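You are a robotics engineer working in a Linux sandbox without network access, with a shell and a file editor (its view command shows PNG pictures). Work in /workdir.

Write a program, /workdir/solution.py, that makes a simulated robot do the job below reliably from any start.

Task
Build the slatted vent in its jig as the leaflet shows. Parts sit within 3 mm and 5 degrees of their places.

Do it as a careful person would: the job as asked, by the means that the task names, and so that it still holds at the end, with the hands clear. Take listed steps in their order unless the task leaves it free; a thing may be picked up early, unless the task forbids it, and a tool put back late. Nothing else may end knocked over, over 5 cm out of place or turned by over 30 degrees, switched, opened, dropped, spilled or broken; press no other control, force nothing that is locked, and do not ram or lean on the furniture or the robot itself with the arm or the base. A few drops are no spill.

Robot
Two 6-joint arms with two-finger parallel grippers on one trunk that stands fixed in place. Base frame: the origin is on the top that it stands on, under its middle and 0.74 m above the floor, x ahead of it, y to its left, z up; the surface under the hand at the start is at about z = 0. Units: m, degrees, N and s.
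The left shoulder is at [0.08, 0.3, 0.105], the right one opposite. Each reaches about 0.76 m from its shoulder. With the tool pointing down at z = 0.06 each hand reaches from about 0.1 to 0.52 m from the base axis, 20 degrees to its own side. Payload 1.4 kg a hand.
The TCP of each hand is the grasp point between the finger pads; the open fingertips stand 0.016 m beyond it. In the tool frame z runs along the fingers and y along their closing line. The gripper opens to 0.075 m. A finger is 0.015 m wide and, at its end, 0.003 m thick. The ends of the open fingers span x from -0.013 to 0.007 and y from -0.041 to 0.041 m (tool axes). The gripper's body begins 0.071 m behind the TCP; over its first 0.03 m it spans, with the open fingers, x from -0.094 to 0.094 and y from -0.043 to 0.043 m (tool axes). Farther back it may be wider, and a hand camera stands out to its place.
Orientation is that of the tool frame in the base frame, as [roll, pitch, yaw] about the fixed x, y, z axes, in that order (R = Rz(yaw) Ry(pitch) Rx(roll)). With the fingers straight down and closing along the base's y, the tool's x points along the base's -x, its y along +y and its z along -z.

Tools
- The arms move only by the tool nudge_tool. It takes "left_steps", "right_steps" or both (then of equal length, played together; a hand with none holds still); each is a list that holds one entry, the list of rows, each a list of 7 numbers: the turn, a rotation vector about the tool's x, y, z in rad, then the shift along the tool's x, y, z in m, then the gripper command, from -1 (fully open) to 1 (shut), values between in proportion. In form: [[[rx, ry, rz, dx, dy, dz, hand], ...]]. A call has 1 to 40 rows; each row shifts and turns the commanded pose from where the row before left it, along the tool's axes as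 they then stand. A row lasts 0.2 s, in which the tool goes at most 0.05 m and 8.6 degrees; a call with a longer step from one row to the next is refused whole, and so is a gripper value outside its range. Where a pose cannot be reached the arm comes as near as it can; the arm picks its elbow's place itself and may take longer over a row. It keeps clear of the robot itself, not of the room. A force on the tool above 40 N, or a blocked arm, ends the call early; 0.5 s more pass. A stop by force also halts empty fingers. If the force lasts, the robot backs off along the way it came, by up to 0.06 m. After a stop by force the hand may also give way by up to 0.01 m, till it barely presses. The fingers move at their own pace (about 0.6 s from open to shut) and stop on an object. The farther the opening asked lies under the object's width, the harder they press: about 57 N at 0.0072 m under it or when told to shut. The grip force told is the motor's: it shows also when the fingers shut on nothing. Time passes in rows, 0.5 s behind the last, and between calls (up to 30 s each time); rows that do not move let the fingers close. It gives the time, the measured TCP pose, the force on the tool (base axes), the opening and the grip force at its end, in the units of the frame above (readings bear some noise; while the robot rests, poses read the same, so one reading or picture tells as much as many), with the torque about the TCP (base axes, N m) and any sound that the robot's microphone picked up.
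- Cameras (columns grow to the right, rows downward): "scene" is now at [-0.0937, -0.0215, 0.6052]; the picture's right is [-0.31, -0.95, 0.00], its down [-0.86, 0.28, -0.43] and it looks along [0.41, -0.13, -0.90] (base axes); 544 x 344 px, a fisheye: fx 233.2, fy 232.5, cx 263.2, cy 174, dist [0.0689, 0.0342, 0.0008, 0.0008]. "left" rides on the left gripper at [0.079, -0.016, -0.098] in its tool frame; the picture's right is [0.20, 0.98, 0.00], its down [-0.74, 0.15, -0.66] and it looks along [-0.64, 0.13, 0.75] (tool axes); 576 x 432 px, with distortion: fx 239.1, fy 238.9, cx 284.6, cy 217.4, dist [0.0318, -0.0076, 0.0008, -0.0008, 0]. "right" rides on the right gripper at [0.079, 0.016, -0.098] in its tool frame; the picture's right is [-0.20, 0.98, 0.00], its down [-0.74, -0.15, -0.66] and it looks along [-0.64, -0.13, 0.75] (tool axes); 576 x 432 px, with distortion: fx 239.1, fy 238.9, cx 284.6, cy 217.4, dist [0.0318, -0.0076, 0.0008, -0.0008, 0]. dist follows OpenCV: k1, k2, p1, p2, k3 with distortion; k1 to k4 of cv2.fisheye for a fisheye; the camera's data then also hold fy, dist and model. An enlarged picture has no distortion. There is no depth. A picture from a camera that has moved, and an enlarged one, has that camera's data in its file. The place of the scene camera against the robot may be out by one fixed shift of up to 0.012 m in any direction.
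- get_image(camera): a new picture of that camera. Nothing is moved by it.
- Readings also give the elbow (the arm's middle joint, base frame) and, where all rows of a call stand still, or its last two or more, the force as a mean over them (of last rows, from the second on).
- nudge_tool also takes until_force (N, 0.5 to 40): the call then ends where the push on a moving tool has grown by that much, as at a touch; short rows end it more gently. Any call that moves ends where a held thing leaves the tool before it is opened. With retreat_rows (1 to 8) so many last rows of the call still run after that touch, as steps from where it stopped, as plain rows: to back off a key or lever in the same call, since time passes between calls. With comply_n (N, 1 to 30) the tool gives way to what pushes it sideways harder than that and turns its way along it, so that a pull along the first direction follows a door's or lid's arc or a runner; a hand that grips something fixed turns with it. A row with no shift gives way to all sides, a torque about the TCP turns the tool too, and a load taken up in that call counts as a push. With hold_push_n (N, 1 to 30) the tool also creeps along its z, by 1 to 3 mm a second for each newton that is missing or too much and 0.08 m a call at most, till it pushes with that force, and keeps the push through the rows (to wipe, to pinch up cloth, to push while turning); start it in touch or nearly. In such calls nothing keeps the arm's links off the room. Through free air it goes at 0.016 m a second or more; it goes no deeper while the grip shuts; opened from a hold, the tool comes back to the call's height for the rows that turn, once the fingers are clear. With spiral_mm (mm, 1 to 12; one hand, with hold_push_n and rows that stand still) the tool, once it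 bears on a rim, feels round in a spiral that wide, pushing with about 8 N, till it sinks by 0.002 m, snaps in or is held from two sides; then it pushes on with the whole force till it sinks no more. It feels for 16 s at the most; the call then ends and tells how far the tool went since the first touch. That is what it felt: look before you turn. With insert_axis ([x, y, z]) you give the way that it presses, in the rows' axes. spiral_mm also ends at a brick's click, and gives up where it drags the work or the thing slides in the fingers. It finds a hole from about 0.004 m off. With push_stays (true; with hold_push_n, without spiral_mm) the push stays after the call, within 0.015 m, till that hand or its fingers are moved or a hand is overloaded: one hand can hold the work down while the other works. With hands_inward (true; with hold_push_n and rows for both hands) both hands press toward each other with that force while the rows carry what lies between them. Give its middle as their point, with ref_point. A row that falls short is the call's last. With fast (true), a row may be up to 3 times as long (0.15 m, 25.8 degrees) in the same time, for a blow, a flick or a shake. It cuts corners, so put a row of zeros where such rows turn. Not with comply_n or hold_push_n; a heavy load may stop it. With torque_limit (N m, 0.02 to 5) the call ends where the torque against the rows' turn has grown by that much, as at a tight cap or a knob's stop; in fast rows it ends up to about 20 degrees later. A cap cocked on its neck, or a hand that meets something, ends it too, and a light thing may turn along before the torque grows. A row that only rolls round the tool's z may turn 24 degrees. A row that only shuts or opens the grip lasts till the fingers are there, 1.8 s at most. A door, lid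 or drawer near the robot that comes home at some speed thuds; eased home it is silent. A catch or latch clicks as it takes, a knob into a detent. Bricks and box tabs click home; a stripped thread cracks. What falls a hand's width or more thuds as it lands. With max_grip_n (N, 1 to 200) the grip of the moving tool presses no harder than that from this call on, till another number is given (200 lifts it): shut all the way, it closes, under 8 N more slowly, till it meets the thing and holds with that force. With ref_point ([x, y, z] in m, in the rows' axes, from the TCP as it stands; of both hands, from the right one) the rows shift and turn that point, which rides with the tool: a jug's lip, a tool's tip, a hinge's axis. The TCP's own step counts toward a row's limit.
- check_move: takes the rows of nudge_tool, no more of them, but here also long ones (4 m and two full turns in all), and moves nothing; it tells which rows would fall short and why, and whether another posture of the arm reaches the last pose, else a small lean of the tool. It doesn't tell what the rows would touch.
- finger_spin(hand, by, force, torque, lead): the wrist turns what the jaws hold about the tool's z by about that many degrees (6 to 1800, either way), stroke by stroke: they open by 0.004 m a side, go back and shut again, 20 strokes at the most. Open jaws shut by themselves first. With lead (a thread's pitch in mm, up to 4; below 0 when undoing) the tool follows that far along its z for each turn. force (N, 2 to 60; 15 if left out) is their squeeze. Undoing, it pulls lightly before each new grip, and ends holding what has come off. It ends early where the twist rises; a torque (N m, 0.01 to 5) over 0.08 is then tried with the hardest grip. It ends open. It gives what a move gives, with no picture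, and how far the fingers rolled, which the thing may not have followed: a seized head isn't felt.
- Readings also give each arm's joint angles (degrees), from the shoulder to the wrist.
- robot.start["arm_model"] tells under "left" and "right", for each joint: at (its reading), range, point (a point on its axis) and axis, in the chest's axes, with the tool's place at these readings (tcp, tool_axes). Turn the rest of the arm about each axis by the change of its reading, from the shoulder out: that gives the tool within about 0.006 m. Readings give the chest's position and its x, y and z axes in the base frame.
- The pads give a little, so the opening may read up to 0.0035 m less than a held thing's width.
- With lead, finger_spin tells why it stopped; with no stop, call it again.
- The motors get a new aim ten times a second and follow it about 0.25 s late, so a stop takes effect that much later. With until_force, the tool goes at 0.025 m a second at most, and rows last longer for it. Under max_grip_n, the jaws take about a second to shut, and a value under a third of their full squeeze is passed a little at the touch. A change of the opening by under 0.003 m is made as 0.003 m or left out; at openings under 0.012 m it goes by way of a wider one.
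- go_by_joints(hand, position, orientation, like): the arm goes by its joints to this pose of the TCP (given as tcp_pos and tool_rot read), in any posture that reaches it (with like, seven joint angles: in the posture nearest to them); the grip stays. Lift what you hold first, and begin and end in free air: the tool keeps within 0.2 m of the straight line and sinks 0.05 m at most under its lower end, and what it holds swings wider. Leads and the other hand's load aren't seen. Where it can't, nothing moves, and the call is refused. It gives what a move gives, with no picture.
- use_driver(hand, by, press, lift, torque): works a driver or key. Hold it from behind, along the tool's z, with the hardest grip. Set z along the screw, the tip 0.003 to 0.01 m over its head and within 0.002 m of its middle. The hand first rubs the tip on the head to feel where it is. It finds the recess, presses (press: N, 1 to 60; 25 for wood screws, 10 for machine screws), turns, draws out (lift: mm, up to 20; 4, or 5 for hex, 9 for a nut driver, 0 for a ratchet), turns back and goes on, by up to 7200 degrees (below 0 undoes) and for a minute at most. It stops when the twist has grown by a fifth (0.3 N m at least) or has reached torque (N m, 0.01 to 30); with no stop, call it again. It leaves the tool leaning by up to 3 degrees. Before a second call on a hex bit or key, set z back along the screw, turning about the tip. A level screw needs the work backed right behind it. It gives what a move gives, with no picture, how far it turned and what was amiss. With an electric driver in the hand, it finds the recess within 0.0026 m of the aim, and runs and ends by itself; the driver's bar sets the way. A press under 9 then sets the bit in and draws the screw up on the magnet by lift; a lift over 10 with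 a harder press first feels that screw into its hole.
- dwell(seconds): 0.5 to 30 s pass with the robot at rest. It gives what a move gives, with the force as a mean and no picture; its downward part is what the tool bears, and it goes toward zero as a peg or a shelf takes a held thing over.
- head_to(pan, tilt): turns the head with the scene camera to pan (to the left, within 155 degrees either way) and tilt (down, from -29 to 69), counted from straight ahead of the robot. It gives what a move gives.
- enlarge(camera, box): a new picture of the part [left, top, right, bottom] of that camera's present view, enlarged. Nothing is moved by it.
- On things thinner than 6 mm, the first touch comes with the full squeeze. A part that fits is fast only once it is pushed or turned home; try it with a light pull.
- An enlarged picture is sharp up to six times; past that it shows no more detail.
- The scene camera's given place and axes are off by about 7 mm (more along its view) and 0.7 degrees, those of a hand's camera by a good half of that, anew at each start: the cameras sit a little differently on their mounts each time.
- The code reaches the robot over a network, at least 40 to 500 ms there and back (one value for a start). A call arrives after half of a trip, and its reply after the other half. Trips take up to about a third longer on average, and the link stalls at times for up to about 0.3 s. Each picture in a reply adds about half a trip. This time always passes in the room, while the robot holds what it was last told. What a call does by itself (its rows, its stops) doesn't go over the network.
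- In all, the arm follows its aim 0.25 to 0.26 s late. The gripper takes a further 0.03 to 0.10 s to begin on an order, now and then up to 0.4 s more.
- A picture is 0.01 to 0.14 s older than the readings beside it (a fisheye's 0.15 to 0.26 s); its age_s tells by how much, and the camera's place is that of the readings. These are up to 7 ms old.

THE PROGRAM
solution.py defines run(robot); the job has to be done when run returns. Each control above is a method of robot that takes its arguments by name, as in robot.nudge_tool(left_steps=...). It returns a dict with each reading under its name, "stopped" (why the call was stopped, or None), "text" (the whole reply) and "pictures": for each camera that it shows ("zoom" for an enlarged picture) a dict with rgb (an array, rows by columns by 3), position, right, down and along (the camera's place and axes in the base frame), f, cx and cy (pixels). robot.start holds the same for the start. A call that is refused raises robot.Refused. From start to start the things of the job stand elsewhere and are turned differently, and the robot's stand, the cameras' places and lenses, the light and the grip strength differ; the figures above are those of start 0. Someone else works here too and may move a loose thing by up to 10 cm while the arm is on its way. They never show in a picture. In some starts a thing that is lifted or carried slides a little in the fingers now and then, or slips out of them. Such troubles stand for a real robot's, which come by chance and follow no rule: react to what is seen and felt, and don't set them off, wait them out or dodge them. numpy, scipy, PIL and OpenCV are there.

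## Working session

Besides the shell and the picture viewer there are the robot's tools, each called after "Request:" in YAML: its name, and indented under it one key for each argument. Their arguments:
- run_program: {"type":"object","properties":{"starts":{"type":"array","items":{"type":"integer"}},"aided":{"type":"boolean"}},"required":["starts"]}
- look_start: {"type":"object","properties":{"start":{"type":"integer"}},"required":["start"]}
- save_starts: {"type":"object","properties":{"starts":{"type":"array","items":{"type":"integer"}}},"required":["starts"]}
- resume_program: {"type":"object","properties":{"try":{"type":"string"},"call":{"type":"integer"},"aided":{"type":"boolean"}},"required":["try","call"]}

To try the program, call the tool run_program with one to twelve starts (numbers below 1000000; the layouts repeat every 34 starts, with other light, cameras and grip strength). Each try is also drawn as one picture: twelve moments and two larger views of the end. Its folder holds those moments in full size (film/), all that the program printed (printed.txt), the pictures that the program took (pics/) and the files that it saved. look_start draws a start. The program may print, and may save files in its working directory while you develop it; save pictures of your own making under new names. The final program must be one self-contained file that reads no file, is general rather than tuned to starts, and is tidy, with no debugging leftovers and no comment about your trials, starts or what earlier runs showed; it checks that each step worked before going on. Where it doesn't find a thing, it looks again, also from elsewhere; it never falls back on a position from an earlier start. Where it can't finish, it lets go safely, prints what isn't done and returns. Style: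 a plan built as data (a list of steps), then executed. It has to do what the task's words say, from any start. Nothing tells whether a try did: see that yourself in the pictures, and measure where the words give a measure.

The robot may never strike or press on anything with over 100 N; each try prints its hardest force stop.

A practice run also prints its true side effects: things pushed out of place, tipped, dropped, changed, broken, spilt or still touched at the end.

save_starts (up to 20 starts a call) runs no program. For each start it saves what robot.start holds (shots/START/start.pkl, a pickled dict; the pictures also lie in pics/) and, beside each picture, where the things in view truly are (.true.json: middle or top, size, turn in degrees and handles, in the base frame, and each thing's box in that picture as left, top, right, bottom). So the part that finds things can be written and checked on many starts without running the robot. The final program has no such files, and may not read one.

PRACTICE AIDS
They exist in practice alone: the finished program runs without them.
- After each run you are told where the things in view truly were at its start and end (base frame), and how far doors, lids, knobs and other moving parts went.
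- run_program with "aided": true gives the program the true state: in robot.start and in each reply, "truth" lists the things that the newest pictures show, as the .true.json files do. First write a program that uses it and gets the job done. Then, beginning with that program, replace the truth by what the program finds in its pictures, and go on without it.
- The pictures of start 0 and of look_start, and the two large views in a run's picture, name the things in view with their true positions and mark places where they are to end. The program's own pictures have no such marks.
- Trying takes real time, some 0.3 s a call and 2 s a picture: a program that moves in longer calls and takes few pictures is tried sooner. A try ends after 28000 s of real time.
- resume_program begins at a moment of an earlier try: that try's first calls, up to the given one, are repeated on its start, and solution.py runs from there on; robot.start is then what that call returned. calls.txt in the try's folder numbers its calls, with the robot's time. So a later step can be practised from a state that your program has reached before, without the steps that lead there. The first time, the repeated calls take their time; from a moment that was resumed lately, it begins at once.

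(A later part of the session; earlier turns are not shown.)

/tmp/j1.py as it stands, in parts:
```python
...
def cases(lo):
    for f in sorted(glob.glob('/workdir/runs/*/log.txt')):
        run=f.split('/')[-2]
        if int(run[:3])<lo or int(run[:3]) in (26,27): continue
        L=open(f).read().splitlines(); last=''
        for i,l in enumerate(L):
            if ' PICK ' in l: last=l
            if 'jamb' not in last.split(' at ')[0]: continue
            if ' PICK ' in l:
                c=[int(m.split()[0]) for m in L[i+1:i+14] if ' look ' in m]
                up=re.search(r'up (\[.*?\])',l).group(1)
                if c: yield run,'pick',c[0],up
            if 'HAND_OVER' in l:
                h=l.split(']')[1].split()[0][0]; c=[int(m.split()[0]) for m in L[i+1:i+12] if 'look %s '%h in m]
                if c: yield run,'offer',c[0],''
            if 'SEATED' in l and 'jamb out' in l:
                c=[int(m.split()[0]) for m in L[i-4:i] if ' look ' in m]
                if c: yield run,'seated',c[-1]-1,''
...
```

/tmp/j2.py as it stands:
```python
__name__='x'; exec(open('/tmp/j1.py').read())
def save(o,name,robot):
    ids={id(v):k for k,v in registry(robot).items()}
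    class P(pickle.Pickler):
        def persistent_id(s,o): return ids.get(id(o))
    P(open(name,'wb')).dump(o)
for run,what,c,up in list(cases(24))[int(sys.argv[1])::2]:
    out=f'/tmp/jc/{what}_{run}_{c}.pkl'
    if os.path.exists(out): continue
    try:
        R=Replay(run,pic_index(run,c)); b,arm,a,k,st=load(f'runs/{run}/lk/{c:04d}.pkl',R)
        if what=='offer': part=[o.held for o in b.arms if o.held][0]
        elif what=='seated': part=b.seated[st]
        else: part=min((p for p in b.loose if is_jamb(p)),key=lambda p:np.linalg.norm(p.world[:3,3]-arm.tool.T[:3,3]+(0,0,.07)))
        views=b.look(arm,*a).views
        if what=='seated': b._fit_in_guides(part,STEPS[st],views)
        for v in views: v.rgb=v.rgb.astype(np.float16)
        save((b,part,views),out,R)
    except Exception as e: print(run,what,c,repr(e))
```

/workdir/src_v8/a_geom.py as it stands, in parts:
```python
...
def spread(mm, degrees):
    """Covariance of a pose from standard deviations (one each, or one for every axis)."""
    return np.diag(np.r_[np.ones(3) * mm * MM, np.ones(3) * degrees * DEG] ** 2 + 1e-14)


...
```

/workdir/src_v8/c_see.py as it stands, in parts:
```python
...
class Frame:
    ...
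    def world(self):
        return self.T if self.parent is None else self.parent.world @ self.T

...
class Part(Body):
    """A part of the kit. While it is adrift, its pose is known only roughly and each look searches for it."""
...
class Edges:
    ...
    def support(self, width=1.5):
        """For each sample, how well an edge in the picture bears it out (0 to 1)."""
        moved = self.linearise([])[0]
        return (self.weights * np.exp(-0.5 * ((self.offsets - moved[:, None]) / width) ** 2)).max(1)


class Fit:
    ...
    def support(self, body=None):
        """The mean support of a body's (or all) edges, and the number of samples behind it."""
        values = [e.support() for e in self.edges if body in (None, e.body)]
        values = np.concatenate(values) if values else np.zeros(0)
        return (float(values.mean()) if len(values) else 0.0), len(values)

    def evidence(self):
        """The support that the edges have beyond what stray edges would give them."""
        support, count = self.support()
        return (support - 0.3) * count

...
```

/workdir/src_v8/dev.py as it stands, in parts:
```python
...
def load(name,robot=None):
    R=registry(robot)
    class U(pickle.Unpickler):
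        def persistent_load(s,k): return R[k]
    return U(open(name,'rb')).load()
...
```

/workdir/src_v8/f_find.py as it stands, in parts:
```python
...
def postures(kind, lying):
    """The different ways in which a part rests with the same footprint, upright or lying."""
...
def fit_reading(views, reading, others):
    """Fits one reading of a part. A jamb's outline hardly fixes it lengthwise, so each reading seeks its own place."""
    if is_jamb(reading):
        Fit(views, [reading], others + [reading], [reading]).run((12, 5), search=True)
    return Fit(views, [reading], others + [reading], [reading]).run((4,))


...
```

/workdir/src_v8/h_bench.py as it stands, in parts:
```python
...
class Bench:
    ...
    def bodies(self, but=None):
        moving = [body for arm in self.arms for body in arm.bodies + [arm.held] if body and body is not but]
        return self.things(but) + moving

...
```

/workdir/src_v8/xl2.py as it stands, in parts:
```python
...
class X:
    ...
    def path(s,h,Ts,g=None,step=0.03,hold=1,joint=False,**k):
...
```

```bash
cd /workdir; cat src/c_see.py
```

```text
# ---------------------------------------------------------------- seeing

class Frame:
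    """A pose in a parent frame, with the covariance of what is known about it."""

    def __init__(self, T, parent=None, cov=None):
        self.T, self.parent = T, parent
        self.cov = spread(0, 0) if cov is None else cov

    @property
    def world(self):
        return self.T if self.parent is None else self.parent.world @ self.T

    def chain(self):
        return [self] + (self.parent.chain() if self.parent else [])


class Body(Frame):
    """A shape at a frame. One that is not exact only hides what lies behind it."""

    def __init__(self, name, shape, T, parent=None, cov=None, exact=True):
        super().__init__(T, parent, cov)
        self.name, self.shape, self.exact = name, shape, exact

    def corners(self):
        return apply(self.world, self.shape.corners)


class Part(Body):
    """A part of the kit. While it is adrift, its pose is known only roughly and each look searches for it."""

    def __init__(self, kind, T, parent=None, cov=None, is_adrift=False):
        super().__init__(kind.name, kind.shape, T, parent, cov)
        self.kind, self.is_adrift, self.was_missed = kind, is_adrift, False
        self.grips, self.stand_out, self.presses = [], 0.0, 0

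    def attach(self, parent, cov):
        """Makes the part ride on another frame (None: on the bench), where it now is."""
        self.T = self.world if parent is None else inv(parent.world) @ self.world
        self.parent, self.cov = parent, cov

    def reread(self, kind, flip):
        """Takes the part for one of this kind that lies flipped in the same place."""
        self.kind, self.name, self.shape, self.is_adrift = kind, kind.name, kind.shape, True
        self.T, self.cov = self.T @ flip, spread_from(flip, self.cov) + spread(1.5, 1)
        self.grips, self.presses = [grip @ flip for grip in self.grips], 0


class View:
    """A picture and the frame of the camera that took it (x right, y down, z ahead)."""

    def __init__(self, picture, camera):
        self.camera = camera
        self.rgb = cv2.GaussianBlur(picture["rgb"].astype(np.float32), (0, 0), 0.7)
        self.size = np.array(self.rgb.shape[1::-1])
        self.lens = {key: value for key, value in picture.items() if key != "rgb"}

    def pixels_of(self, points):
        return project(self.lens, apply(inv(self.camera.world), points))

    def inside(self, pixels, margin=0):
        return ((pixels >= margin) & (pixels <= self.size - 1 - margin)).all(-1)


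def camera_pose(picture):
    """The pose that the robot gives for a picture's camera."""
    axes = np.c_[picture["right"], picture["down"], picture["along"]]
    return pose(picture["position"], Rotation.from_matrix(axes).as_matrix())


def project(lens, points):
    """Pixels of points given in the camera's axes; a pixel's middle has whole numbers."""
    xy = points[..., :2] / np.maximum(points[..., 2:], 1e-3)
    r2 = np.minimum((xy ** 2).sum(-1, keepdims=True), 1e4) + 1e-12
    if lens.get("model") == "fisheye":
        angle = np.arctan(np.sqrt(r2))
        xy = xy * angle * np.polyval(np.r_[lens["dist"][::-1], 1], angle ** 2) / np.sqrt(r2)
    elif lens.get("model") == "radial":
        k1, k2, p1, p2, k3 = lens["dist"]
        r2 = np.minimum(r2, 3.0)
        x, y = xy[..., :1], xy[..., 1:]
        xy = xy * (1 + r2 * (k1 + r2 * (k2 + r2 * k3))) + np.concatenate(
            [2 * p1 * x * y + p2 * (r2 + 2 * x * x), p1 * (r2 + 2 * y * y) + 2 * p2 * x * y], -1)
    return xy * [lens["f"], lens.get("fy", lens["f"])] + [lens["cx"] - 0.5, lens["cy"] - 0.5]


def sample(image, pixels):
    """The image's values at any array of pixel positions."""
    flat = pixels.reshape(-1, 2).astype(np.float32)
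    padded = np.r_[flat, np.zeros((-len(flat) % 256, 2), np.float32)].reshape(-1, 256, 2)
    values = cv2.remap(image, padded, None, cv2.INTER_LINEAR, borderMode=cv2.BORDER_REPLICATE)
    return values.reshape(-1, *image.shape[2:])[:len(flat)].reshape(*pixels.shape[:-1], *image.shape[2:])


OVEREXPOSED = 248


def chroma(rgb):
    """Colour without brightness: red against blue, and green against both."""
    r, g, b = np.moveaxis(np.log(np.asarray(rgb, np.float32) + 12), -1, 0)
    return np.stack([r - b, 1.5 * (g - (r + b) / 2)], -1)


def first_hits(bodies, origin, rays):
    """For each ray the distance (in ray lengths) to the first body met, and that body's index."""
    nearest, which = np.full(len(rays), np.inf), np.full(len(rays), -1)
    for index, body in enumerate(bodies):
        back = inv(body.world)
        found = body.shape.cast(apply(back, origin), rays @ back[:3, :3].T)
        closer = found < nearest
        nearest[closer], which[closer] = found[closer], index
    return nearest, which


class Edges:
    """The edge samples of one body that one view should show, and the edges found near them."""

    def __init__(self, view, body, bodies, reach):
        self.view, self.body, self.reach = view, body, reach
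        shape, T, C = body.shape, body.world, view.camera.world
        to_camera = inv(C) @ T
        eye = apply(inv(T), C[:3, 3])
        sight = unit(eye - shape.points)
        facing_a, facing_b = (sight * shape.side_a).sum(1), (sight * shape.side_b).sum(1)
        outline = (facing_a > 0) != (facing_b > 0)
        evenly_lit = np.minimum(shape.side_a @ T[2, :3], shape.side_b @ T[2, :3]) > 0.4
        crease = ~shape.is_smooth & ~evenly_lit & (facing_a > 0.1) & (facing_b > 0.1)
        keep = np.where(shape.is_rim, facing_a > 0.3, outline | crease)
        local = apply(to_camera, shape.points)
        pixels = project(view.lens, local)
        keep &= (local[:, 2] > 0.03) & (np.abs(local[:, :2]).max(1) < 2 * local[:, 2]) & view.inside(pixels, 4)
        along = project(view.lens, apply(to_camera, shape.points + shape.reach)) - pixels
        index = np.flatnonzero(keep & (np.linalg.norm(along, axis=1) > 0.25))
        rays = apply(T, shape.points[index]) - C[:3, 3]
        distance = np.linalg.norm(rays, axis=1)
        clear = first_hits(bodies, C[:3, 3], rays)[0] > 1 - 0.6 * MM / distance
        index, rays, distance = index[clear], rays[clear], distance[clear]

        normal = unit(along[index]) @ [[0, 1], [-1, 0]]
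        aside = unit(np.cross(rays, shape.reach[index] @ T[:3, :3].T)) * (2.5 * distance / view.lens["f"])[:, None]
        towards = project(view.lens, (rays + aside) @ C[:3, :3]) - pixels[index]
        aside *= np.sign((towards * normal).sum(1))[:, None]
        behind, ahead = (first_hits(bodies, C[:3, 3], rays + s * aside)[1] for s in (-1, 1))
        exact = np.array([b.exact for b in bodies] + [True])
        colours = np.array([COLOURS[b.shape.colour][0][:2] for b in bodies] + [(0, 0)])
        dark = np.array([b.shape.colour == "robot" for b in bodies] + [False], int)
        usable = exact[behind] & exact[ahead]
        index, behind, ahead = index[usable], behind[usable], ahead[usable]
        self.count = len(index)
        self.points, self.pixels, self.normal = shape.points[index], pixels[index], normal[usable]
        if self.count:
            inward = (project(view.lens, apply(to_camera, self.points + MM * shape.side_b[index])) - self.pixels)
            darker = np.sign((inward * self.normal).sum(1)) * shape.is_rim[index] + dark[ahead] - dark[behind]
            self._search(along[index], colours[ahead] - colours[behind], darker)

    def _search(self, along, contrast, darker):
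        """Finds the likely edges across each sample: their offsets and their weights."""
        length = np.linalg.norm(along, axis=1, keepdims=True)
        taps = np.linspace(-1, 1, 5)[:, None, None] * (along * np.minimum(1, 7 / length))
        offsets = np.arange(-self.reach - 3, self.reach + 4)
        across = self.pixels[:, None] + offsets[:, None] * self.normal[:, None]
        profile = sample(self.view.rgb, across + taps[:, :, None]).mean(0)
        slope = np.linalg.norm(profile[:, 2:] - profile[:, :-2], axis=2)
        before, here, after = slope[:, 1:-3], slope[:, 2:-2], slope[:, 3:-1]
        strength = here / (profile[:, 3:-3].mean(2) + 40)
        weight = strength ** 2 / (strength ** 2 + 0.12 ** 2)
        weight *= (here >= before) & (here > after) & self.view.inside(across[:, 3:-3], 1)

        sides = np.array([profile[:, 6:] + profile[:, 5:-1], profile[:, 1:-5] + profile[:, :-6]]) / 2
        light = sides.mean(3, keepdims=True) + 1
        change, new_hue = np.subtract(*chroma(sides)), np.subtract(*chroma(sides * light.min(0) / light))
        new_hue[sides[..., 0].max(0) > OVEREXPOSED] = 0
        size = np.linalg.norm(contrast, axis=1)[:, None]
        agrees = np.einsum("nkc,nc->nk", change, contrast) / (size ** 2 + 1e-9)
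        by_colour = np.where(size > 0.33, np.clip(agrees / 0.5, 0.03, 1),
                             0.7 / (1 + (np.linalg.norm(new_hue, axis=2) / 0.35) ** 4))
        by_shade = (profile[:, 5:-1] - profile[:, 1:-5]).sum(2) * darker[:, None] < 0
        weight *= np.where(darker[:, None] != 0, by_shade, by_colour)

        exact = offsets[3:-3] + 0.5 * (before - after) / np.minimum(before - 2 * here + after, -1e-6)
        best = np.argsort(-weight, axis=1)[:, :2 + self.reach // 4]
        self.weights = np.take_along_axis(weight, best, 1)
        self.offsets = np.clip(np.take_along_axis(exact, best, 1), -self.reach - 1, self.reach + 1)

    def linearise(self, frames):
        """How far each sample has moved across its edge, and how that changes with the frames."""
        C = self.view.camera.world
        points = apply(self.body.world, self.points)
        local = apply(inv(C), points)
        probes = project(self.view.lens, local + np.r_[np.zeros((1, 3)), np.eye(3) * 1e-5][:, None])
        moved = ((probes - self.pixels) * self.normal).sum(2)
        gradient = (moved[1:] - moved[0]).T / 1e-5 @ C[:3, :3].T
        jacobian = np.zeros((self.count, 6 * len(frames)))
        for k, frame in enumerate(frames):
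            sign = (frame in self.body.chain()) - (frame in self.view.camera.chain())
            if sign:
                F = frame.world
                jacobian[:, 6 * k:6 * k + 3] = sign * gradient @ F[:3, :3]
                jacobian[:, 6 * k + 3:6 * k + 6] = sign * np.cross(points - F[:3, 3], gradient) @ F[:3, :3]
        return moved[0], jacobian

    def support(self, width=1.5):
        """For each sample, how well an edge in the picture bears it out (0 to 1)."""
        moved = self.linearise([])[0]
        return (self.weights * np.exp(-0.5 * ((self.offsets - moved[:, None]) / width) ** 2)).max(1)


class Fit:
    """Moves the given frames till the edges of the watched bodies lie on edges in the views."""

    PIXEL_NOISE = 1.5
    CLUTTER = 0.08

    def __init__(self, views, watched, bodies, frames):
        self.views, self.watched, self.bodies, self.frames = views, watched, bodies, frames
        self.prior = [frame.T.copy() for frame in frames]
        self.prior_cov = np.zeros((6 * len(frames),) * 2)
        for k, frame in enumerate(frames):
            self.prior_cov[6 * k:6 * k + 6, 6 * k:6 * k + 6] = frame.cov
        self.cov = self.prior_cov
        self.edges = []

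    def run(self, reaches=(12, 5), search=False):
        for stage, reach in enumerate(reaches):
            found = [Edges(view, body, self.bodies, reach) for view in self.views for body in self.watched]
            self.edges = [e for e in found if e.count]
            if not self.edges or not self.frames:
                break
            widths = np.geomspace(max(reach / 2.5, 1.2), 1.0, 7)
            if search and stage == 0:
                self._search(reach)
                widths = np.geomspace(3.0, 1.2, 4)
            for width in widths:
                self._improve(width)
        return self

    def _stack(self):
        moved, jacobian = zip(*[e.linearise(self.frames) for e in self.edges])
        return (np.concatenate(moved), np.vstack(jacobian),
                np.vstack([e.offsets for e in self.edges]), np.vstack([e.weights for e in self.edges]))

    def _move(self, step):
        for k, frame in enumerate(self.frames):
            frame.T = frame.T @ step_pose(step[6 * k:6 * k + 6])

    def _improve(self, width):
        moved, jacobian, offsets, weights = self._stack()
        gaps = offsets - moved[:, None]
        odds = weights * np.exp(-0.5 * (gaps / width) ** 2)
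        share = odds / (odds.sum(1, keepdims=True) + self.CLUTTER) / max(width, self.PIXEL_NOISE) ** 2
        prior = np.linalg.inv(self.prior_cov)
        back = np.concatenate([step_between(f.T, T) for f, T in zip(self.frames, self.prior)])
        self.cov = np.linalg.inv(prior + jacobian.T @ (jacobian * share.sum(1)[:, None]))
        self._move(self.cov @ (prior @ back + jacobian.T @ (share * gaps).sum(1)))

    def _search(self, reach, tries=600):
        """A wide random search, so that the fit does not settle on a neighbouring edge."""
        _, jacobian, offsets, weights = self._stack()
        some = np.linspace(0, len(offsets) - 1, min(len(offsets), 500)).astype(int)
        root = np.linalg.cholesky(self.prior_cov)
        effect, offsets, weights = jacobian[some] @ root, offsets[some], weights[some]
        grid = np.arange(-reach - 6, reach + 7)
        random = np.random.default_rng(0)
        steps = random.normal(size=(4 * tries, len(root)))
        steps[0] = 0
        scales, axes = np.linalg.eigh(effect.T @ effect / len(some))
        for width in np.geomspace(max(reach / 5, 2.5), 1.5, 6):
            table = (weights[:, :, None] * np.exp(-0.5 * ((offsets[:, :, None] - grid) / width) ** 2)).max(1)
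            cells = np.clip(np.rint(steps @ effect.T).astype(int) - grid[0], 0, len(grid) - 1)
            score = table[np.arange(len(some)), cells].sum(1) - 0.5 * (steps ** 2).sum(1)
            best = steps[np.argsort(-score)[:tries // 20]]
            scatter = np.minimum(0.5, 0.5 * width / np.sqrt(np.maximum(scales, 1e-9)))
            steps = np.repeat(best, 20, axis=0) + random.normal(size=(tries, len(root))) * scatter @ axes.T
            steps[::20] = best
        self._move(root @ best[0])

    def support(self, body=None):
        """The mean support of a body's (or all) edges, and the number of samples behind it."""
        values = [e.support() for e in self.edges if body in (None, e.body)]
        values = np.concatenate(values) if values else np.zeros(0)
        return (float(values.mean()) if len(values) else 0.0), len(values)

    def evidence(self):
        """The support that the edges have beyond what stray edges would give them."""
        support, count = self.support()
        return (support - 0.3) * count

    def cov_of(self, frame):
        k = 6 * self.frames.index(frame)
        return self.cov[k:k + 6, k:k + 6]

    def keep(self):
        """Stores the narrowed covariances in the frames."""
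        for frame in self.frames:
            frame.cov = self.cov_of(frame).copy()
        return self

    def undo(self):
        for frame, T in zip(self.frames, self.prior):
            frame.T = T.copy()
```

```bash
cd /workdir; mkdir -p /tmp/fc; sed -e "s/if 'jamb' not in last/if 'facing' not in last/; s/'jamb out' in l/'facing out' in l/" /tmp/j1.py > /tmp/k1.py; python3 /tmp/k1.py
sed -e "s#/tmp/j1.py#/tmp/k1.py#; s#/tmp/jc/#/tmp/fc/#; s/for p in b.loose if is_jamb(p)/for p in b.loose if p.shape.colour=='green'/; s/cases(24)/cases(28)/" /tmp/j2.py > /tmp/k2.py
(timeout 550 python3 /tmp/k2.py 0 > /tmp/k2_0.txt 2>&1 & timeout 550 python3 /tmp/k2.py 1 > /tmp/k2_1.txt 2>&1; wait); tail -5 /tmp/k2_?.txt; ls /tmp/fc | cut -d_ -f1 | sort | uniq -c
```

```text
Counter({'pick': 208, 'seated': 172, 'offer': 1}) [('[-0. -0.  1.]', 64), ('[0. 0. 1.]', 57), ('[-0.  0.  1.]', 43), ('[ 0. -0.  1.]', 33), ('[ 0.   -0.47  0.88]', 2)]
      1 offer
    105 pick
     76 seatedtail: option used in invalid context -- 5
```

```bash
cd /workdir; cat /tmp/k2_0.txt /tmp/k2_1.txt | head; cat > /tmp/k3.py <<'E'
exec(open('/workdir/src/dev.py').read())
res={}
for f in sorted(glob.glob('/tmp/fc/*.pkl'))[int(sys.argv[1])::2]:
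    b,part,views=load(f)
    for v in views: v.rgb=v.rgb.astype(np.float32)
    others=b.bodies(but=part); rows=[]; t=time.time()
    for flip in postures(part.kind,False):
        r=Part(part.kind,part.T@flip,part.parent,spread((5,1,1),(1,0.7,0.7)))
        fit=fit_reading(views,r,others)
        rows.append((fit.evidence(),*fit.support()))
    res[os.path.basename(f)[:-4]]=(np.array(rows),part.world[2,:3],part.name,time.time()-t)
pickle.dump(res,open(f'/tmp/k3_{sys.argv[1]}.pkl','wb'))
E
(python3 /tmp/k3.py 0 & python3 /tmp/k3.py 1; wait); python3 - <<'E'
import pickle,numpy as np
np.set_printoptions(precision=2,suppress=True,linewidth=200)
R={**pickle.load(open('/tmp/k3_0.pkl','rb')),**pickle.load(open('/tmp/k3_1.pkl','rb'))}
for w in('pick','offer','seated'):
  for nm in('long facing','short facing'):
    L=sorted((r[0][0,0]-r[0][1,0],k,r[0].ravel(),r[1]) for k,r in R.items() if k.startswith(w) and r[2]==nm)
    if not L: continue
    print(w,nm,len(L),np.percentile([l[0] for l in L],[0,5,25,50,75,100]))
    for l in L[:4]: print('   ',*l)
E
```

```text
pick long facing 47 [ 0.77  7.61  9.76 11.32 12.03 14.3 ]
    0.7720832108709388 pick_028_start65_586 [47.83  0.95 74.   47.06  0.8  95.  ] [-0.  0. -1.]
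    7.092232658463445 pick_028_start54_615 [41.39  0.74 95.   34.3   0.76 75.  ] [ 0.01 -0.02  1.  ]
    7.604517782877515 pick_029_start36_609 [49.02  0.85 89.   41.41  0.88 71.  ] [0. 0. 1.]
    7.616944119200248 pick_029_start41_630 [50.13  0.82 96.   42.51  0.86 76.  ] [0. 0. 1.]
pick short facing 58 [ 2.89  8.11 19.27 22.12 24.8  38.13]
    2.8908559984509443 pick_028_start64_705 [ 8.65  0.44 64.    5.76  0.38 68.  ] [-0.  0.  1.]
    5.416864685004775 pick_028_start64_687 [ 6.43  0.36 99.    1.02  0.31 85.  ] [-0. -0.  1.]
    6.42338634265926 pick_029_start64_687 [ -8.49   0.2   89.   -14.91   0.12  83.  ] [0.01 0.64 0.77]
    8.411652124367702 pick_029_start34_760 [37.92  0.89 64.   29.51  0.75 65.  ] [-0.18 -0.18  0.97]
offer long facing 1 [4.21 4.21 4.21 4.21 4.21 4.21]
    4.208860801587221 offer_028_start65_601 [ 5.51  0.5  27.    1.3   0.56  5.  ] [-0.02  1.   -0.02]
seated long facing 38 [33.48 38.09 42.41 47.04 49.99 54.41]
    33.484318013534285 seated_028_start65_650 [ 95.04   0.71 230.    61.55   0.63 186.  ] [0. 0. 1.]
    37.81866916109031 seated_028_start63_744 [ 90.45   0.66 251.    52.63   0.56 203.  ] [-0.   -0.01  1.  ]
    38.13271471314998 seated_029_start45_700 [109.     0.73 252.    70.87   0.66 199.  ] [0.   0.01 1.  ]
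    39.028700113713754 seated_029_start43_674 [103.38   0.72 245.    64.35   0.64 192.  ] [0. 0. 1.]
seated short facing 38 [19.06 21.15 26.14 31.98 42.36 53.1 ]
    19.06051300706214 seated_029_start47_977 [ 51.92   0.65 150.    32.86   0.52 152.  ] [-0.  0.  1.]
    20.979752952240453 seated_028_start61_743 [ 53.56   0.69 138.    32.58   0.53 139.  ] [ 0. -0.  1.]
    21.18221375417162 seated_029_start47_935 [ 36.14   0.65 102.    14.96   0.47  88.  ] [-0.01 -0.    1.  ]
    21.312246477437615 seated_028_start60_920 [ 37.71   0.68 100.    16.4    0.46 102.  ] [-0. -0.  1.]
```

```bash
cd /workdir; grep -n "facing" runs/028_start65/log.txt | cut -c1-200 | head -30; sed -n 60,195p src/debug.py
```

```text
1:   0     0 DROPS {np.str_('left short facing'): None, np.str_('far long facing'): None}
529: 521  1034 ==== STEP near long facing real 1215s
530: 521  1034 PICK long facing at [353. 311.   6.] up [-0.  0.  1.] left cost 0.7 z [ 0.  0. -1.] tip [ 0.  0. -3.] tilt 0 open 56 short 0
567: 559  1104  SEATED near long facing out -0.1 est-true [-0.   0.5 -0.2] y-90.0 t0 [ -0.8   1.5  -0.2| 0.02 -0.08  0.14]
568: 559  1104 ==== STEP far long facing real 1273s
569: 559  1104 PICK long facing at [448. 467.   6.] up [ 0. -0.  1.] left cost 1.5 z [ 0.34  0.   -0.94] tip [ 0.  0. -1.] tilt 0 open 56 short 0
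595: 584  1156 PICK long facing at [460. 119.   6.] up [-0.  0. -1.] left cost 1.4 z [-0. -0.  1.] tip [30. -0.  4.] tilt 0 open 56 short 0
661: 651  1311  SEATED far long facing out 0.3 est-true [ 0.4 -0.3 -0. ] y-90.0 t0 [  0.2  -0.3  -0.0| 0.08  0.16 -0.33]
662: 651  1311 ==== STEP left short facing real 1482s
663: 651  1311 PICK short facing at [ 405. -374.    6.] up [ 0. -0.  1.] right cost 1.6 z [-0.34  0.   -0.94] tip [ 0.  0. -1.] tilt 0 open 56 short 0
692: 679  1362 PICK short facing at [ 438. -296.    6.] up [ 0. -0.  1.] right cost 1.1 z [-0.17  0.   -0.98] tip [ 0.  0. -2.] tilt 0 open 56 short 0
761: 759  1503  SEATED left short facing out -0.2 est-true [-0.   0.5 -0.5] y90.0 t0 [ -0.0   0.9  -0.5|-0.59 -0.08 -0.12]
762: 759  1503 ==== STEP right short facing real 1697s
763: 759  1503 PICK short facing at [ 528. -301.    6.] up [-0. -0.  1.] right cost 3.0 z [-0.17  0.   -0.98] tip [15.  0. -2.] tilt 0 open 56 short 0
803: 806  1584  SEATED right short facing out -0.6 est-true [-0.   0.2 -0.8] y-90.0 t0 [ -1.0  -1.2  -0.8|-0.02  0.13 -0.37]
        if after: after(self,c,r,*a,**k)
        return r
    setattr(cls,name,g)
_B=None; _STEP=None; _GOAL=None
def to_true(bench):
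    y0=min((.05,0,-.05,-.1),key=lambda y:abs(y-bench.jig.T[1,3])); return pose((.312,y0,0))@inv(bench.jig.T)
def truth_of(bench,part):
    c=(to_true(bench)@part.world)[:3,3]
    ts=[t for t in _P.truth if part.name in t['name'] and 'centre' in t]
    if not ts: return ''
    t=min(ts,key=lambda t:np.linalg.norm(t['centre']-c)); return 'est-true %s y%s t%s'%(((c-t['centre'])*1e3).round(1),t.get('yaw'),t.get('tilt'))
def after_look(bench,c,fit,arm,*a,**k):
    m='look %s inn %s sup %.2f/%d'%(arm.hand[0],s6(step_between(c,arm.tool.T)),*fit.support())
    if arm.held:
        m+=' held %.2f/%d %s'%(*fit.support(arm.held),s6(step_between(_HOLD,arm.held.T)) if _HOLD is not None else '')
        if _GOAL is not None and _GOAL.kind is arm.held.kind and all(h in bench.seated for h,_ in _GOAL.anchors):
            h=bench.seat(_GOAL); tw=min(arm.held.kind.twins,key=lambda t:apart(h@t,arm.held.world)[1]); W=arm.held.world@inv(tw)
            if apart(h,W)[0]<0.12: m+=' seat '+s6(np.r_[W[:3,3]-h[:3,3],turn_of(W@inv(h))])
        m+=' '+truth_of(bench,arm.held)
    elif _PART is not None and _PART in fit.watched:
        m+=' part %.2f/%d %s %s'%(*fit.support(_PART),s6(step_between(_HOLD,inv(arm.tool.T)@_PART.world)) if _PART in bench.loose or _PART.is_adrift else '',truth_of(bench,_PART))
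    low=[(p.name,)+tuple(np.round(fit.support(p),2)) for p in bench.loose if fit.support(p)[1]>=40 and fit.support(p)[0]<0.38 and p.parent is None]
    log(m); json.dump(_P.truth,open('lk/%04d.json'%_P.n,'w'),default=list)
    if low: log('LOW',[(a,float(b),int(c)) for a,b,c in low])
    if PICS:
        os.makedirs('ov',exist_ok=True)
        for i,v in enumerate(fit.views): cv2.imwrite('ov/%04d_%d.jpg'%(_P.n,i),draw(fit,v,str(_P.n)),[1,88])
_HOLD=None; _PART=None
def tell(s):
    h=s.hold.tool
    return '%s cost %.1f z %s tip %s tilt %s open %.0f short %.0f'%(s.arm.hand,s.cost,h[:3,2].round(2),((h@pose(FINGERTIP))[:3,3]*1e3).round(),s.tilt,s.opening*1e3,s.short*1e3)
def before_pick(b,part,s):
    global _HOLD,_PART
    _HOLD=inv(s.hold.tool); _PART=part
    log('PICK',part.name,'at',(part.world[:3,3]*1e3).round(),'up',part.world[2,:3].round(2),tell(s))
def before_push(b,part,s,shift):
    global _HOLD,_PART
    _HOLD=inv(s.hold.tool); _PART=part
    log('PUSH',part.name,'at',(part.world[:3,3]*1e3).round(),'by',(shift*1e3).round(),tell(s))
def before_hand(b,place,giver,s):
    global _HOLD,_PART
    _HOLD=inv(s.twin@s.hold.tool); _PART=giver.held
    log('HAND_OVER',(place[:3,3]*1e3).round(),tell(s))
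def before_seat(b,st,s):
    global _GOAL,_HOLD
    _GOAL=st; _HOLD=inv(s.hold.tool); log('INSERT' if st.name in STEPS else 'SET_DOWN',(b.bench.seat(st)[:3,3]*1e3).round(),tell(s))
def before_do(b,st):
    global _STEP
    save(b,'state_%d.pkl'%_P.n)
    if st is not _STEP: log('==== STEP',st.name,'real %.0fs'%(time.time()-_T0))
    _STEP=st
_travel=Builder.travel
def travel(b,arm,*goals):
    goal=goals[0] if goals else None
    if arm.held and _STEP and _STEP.name in DROPS and goal is not None:
        f=DROPS.pop(_STEP.name)
        if f is None: f=np.random.default_rng([int(abs(v)*1e4) for v in _P.start['left_tcp_pos']]+[_P.n]).random()
        path=np.array([arm.joints]+(b.planner.route(arm,goal) or [arm.joints+1e-3])); d=np.r_[0,np.cumsum(np.abs(np.diff(path,axis=0)).max(1)+1e-9)]
        mid=np.array([np.interp(f*d[-1],d,c) for c in path.T]); arm.go([q for q,e in zip(path[1:],d[1:]) if e<f*d[-1]]+[mid])
        log('INJECT drop',round(f,2),(arm.held.world[:3,3]*1e3).round()); arm.set_opening(arm.opening+0.014); arm.set_opening(0)
        raise Setback('injected drop')
    _travel(b,arm,*goals)
Builder.travel=travel
def force(arm): return 'F%s'%np.round(_P.last[arm.hand+'_force'])
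def after_follow(c,part):
    d=step_between(c,part.T)
    if np.abs(d[:3]).max()>2e-3 or np.abs(d[3:]).max()>1.5*DEG: log('SLID',s6(d))
_ff=Bench._follow_load
def _fl(part,views,bodies):
    c=part.T.copy(); _ff(part,views,bodies); after_follow(c,part)
Bench._follow_load=staticmethod(_fl)
def after_view(a,c,v):
    if RESUME: return
    st=_P.start; m=inv(a._pose_in(st))@camera_pose(st['pictures'][a.hand])
    T=camera_pose(v.lens)@inv(m); R=tool_pose(a.hand,a.joints); d=np.r_[T[:3,3]-R[:3,3],step_between(R,T)[3:]]
    if np.abs(d[3:]).max()>0.17*DEG: log('DRIFT',s6(d))
wrap(Arm,'view',None,after_view)
def before_look(b,arm,*a,**k):
    os.makedirs('lk',exist_ok=True); save((b,arm,a,_P.pics,_STEP and _STEP.name),'lk/%04d.pkl'%(_P.n+1)); return arm.tool.T.copy()
wrap(Bench,'look',before_look,after_look)
for nm in ('enter','push_home','back_out'): wrap(Seating,nm,(lambda nm:lambda b,*a,**k:log(nm.upper()))(nm))
wrap(Builder,'pick',before_pick,indent=1)
wrap(Builder,'push',before_push,indent=1)
wrap(Builder,'hand_over',before_hand,indent=1)
wrap(Builder,'seat',before_seat,indent=1)
wrap(Builder,'advance',before_do)
for nm in ('recover','search','withdraw'): wrap(Builder,nm,(lambda nm:lambda b,*a,**k:log(nm.upper()))(nm),indent=1)
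wrap(Planner,'way_for',lambda *a:time.time(),lambda p,c,r,st:time.time()-c>3 and log('planned in %.0fs'%(time.time()-c)))
wrap(Bench,'find_in_seat',lambda b,st,l:st.name in b.seated,lambda b,c,r,st,l:not c and st.name in b.seated and log('FOUND_IN_SEAT',st.name,b.seated[st.name].stand_out))
wrap(Part,'reread',lambda p,k,f:log('REREAD',p.name,'as',k.name,np.diag(f)[:3].round()))
wrap(Bench,'_fit_in_guides',None,lambda b,c,r,p,st,v:log('presence %.1f'%r))
wrap(Arm,'go',None,lambda s,c,r,path,**k:log('go',s.hand[0],'n',len(path),'miss',(s.joints-path[-1])/DEG))
wrap(Arm,'settle',lambda s,j,*a:(j-s.joints)*s.FINE/DEG,lambda s,c,r,j,f,*a:a or log('settle',c,'left',(j-s.joints)*s.FINE/DEG))
wrap(Arm,'follow',None,lambda s,c,r,path,**k:log('follow miss',(s.joints-path[-1])/DEG,force(s)))
wrap(Arm,'lower',lambda s,q,**k:s.joints.copy(),lambda s,c,r,q,**k:log('lower %.1f mm, short %.1f'%((q-c[1])*s.lever(s.joints)*1e3,(q-s.joints[1])*s.lever(s.joints)*1e3),'others',(s.joints-c)/DEG,force(s)))
wrap(Arm,'send',None,lambda s,c,r,cmds:VERB and log('    send',len(cmds),'cmd-read',(s.command+s.sag-s.joints)/DEG,'read',s.joints/DEG))
wrap(Arm,'wiggle',None,lambda s,c,r,j,z:log('wiggle',z,force(s)))
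wrap(Arm,'set_opening',None,lambda s,c,r,o:log('opening %.1f -> %.1f'%(o*1e3,s.opening*1e3),force(s)))
wrap(Arm,'calibrate_camera',lambda s:s.camera.T.copy(),lambda s,c,r:log('mount',c[:3,3]*1e3,s6(step_between(c,s.camera.T))))
def after_survey(b,c,r,*a,**k):
    miss={k.name:b.missing(k) for k in KIT if b.missing(k)}
    log('SURVEY missing',miss,'jig',b.jig.T[:2,3]*1e3,[(p.name,((to_true(b)@p.world)[:3,3]*1e3).round().tolist(),p.world[2,:3].round(2).tolist(),truth_of(b,p)) for p in b.loose if p.is_adrift])
    save((b,_SURVEY.views),'survey_%d.pkl'%_P.n)
_si=Survey.__init__
def _sn(s,*a):
    global _SURVEY
    _SURVEY=s; _si(s,*a)
Survey.__init__=_sn
wrap(Bench,'find_missing',None,after_survey)
wrap(Bench,'check_seated',None,lambda b,c,r,arm,st:(p:=b.seated[st.name]) and log('SEATED',st.name,'out %.1f'%(p.stand_out*1e3),truth_of(b,p),s6(np.r_[(inv(b.jig.T)@p.T)[:3,3]-st.home[:3,3],min((turn_of(inv(b.jig.T)@p.T@t@inv(st.home)) for t in p.kind.twins),key=np.linalg.norm)])))
_att=Builder.attempt
def _attempt(action,*a):
    def f():
        try: action(*a)
        except Setback: raise
        except Exception as e: log('EXCEPTION',traceback.format_exc()); print('EXCEPTION',repr(e)); raise
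    return _att(f)
Builder.attempt=staticmethod(_attempt)
_run=run
def run(robot):
    global _P,Builder,PLAN,RESUME
    _P=Proxy(robot)
    if 'random' in DROPS:
        g=np.random.default_rng([int(abs(v)*1e4) for v in robot.start['left_tcp_pos']]); kinds=DROPS.pop('random')
        for k in g.permutation(len(kinds))[:DROPS.pop('n',2)]: DROPS[g.choice([s.name for s in PLAN if s.kind.name==kinds[k]])]=None
        log('DROPS',DROPS)
    if STOP: PLAN=PLAN[:[s.name for s in PLAN].index(STOP)+1]
    if isinstance(RESUME,dict): RESUME=RESUME[min(RESUME,key=lambda c:abs(c-robot.start['clock']))]
    if RESUME:
        _P.start={**robot.start,'pictures':{h:{'rgb':np.zeros((432,576,3))} for h in HANDS}}
        b=load(RESUME); _P.n=int(RESUME.split('_')[-1][:-4]); b.prepare=lambda:b.__dict__.pop('prepare'); cls=Builder; Builder=lambda r:b
        globals()['BuilderClass']=cls
    try: _run(_P)
    except Exception as e:
        log(traceback.format_exc()); print('FAILED',_STEP and _STEP.name,repr(e))
    log('END real %.0fs'%(time.time()-_T0))
```

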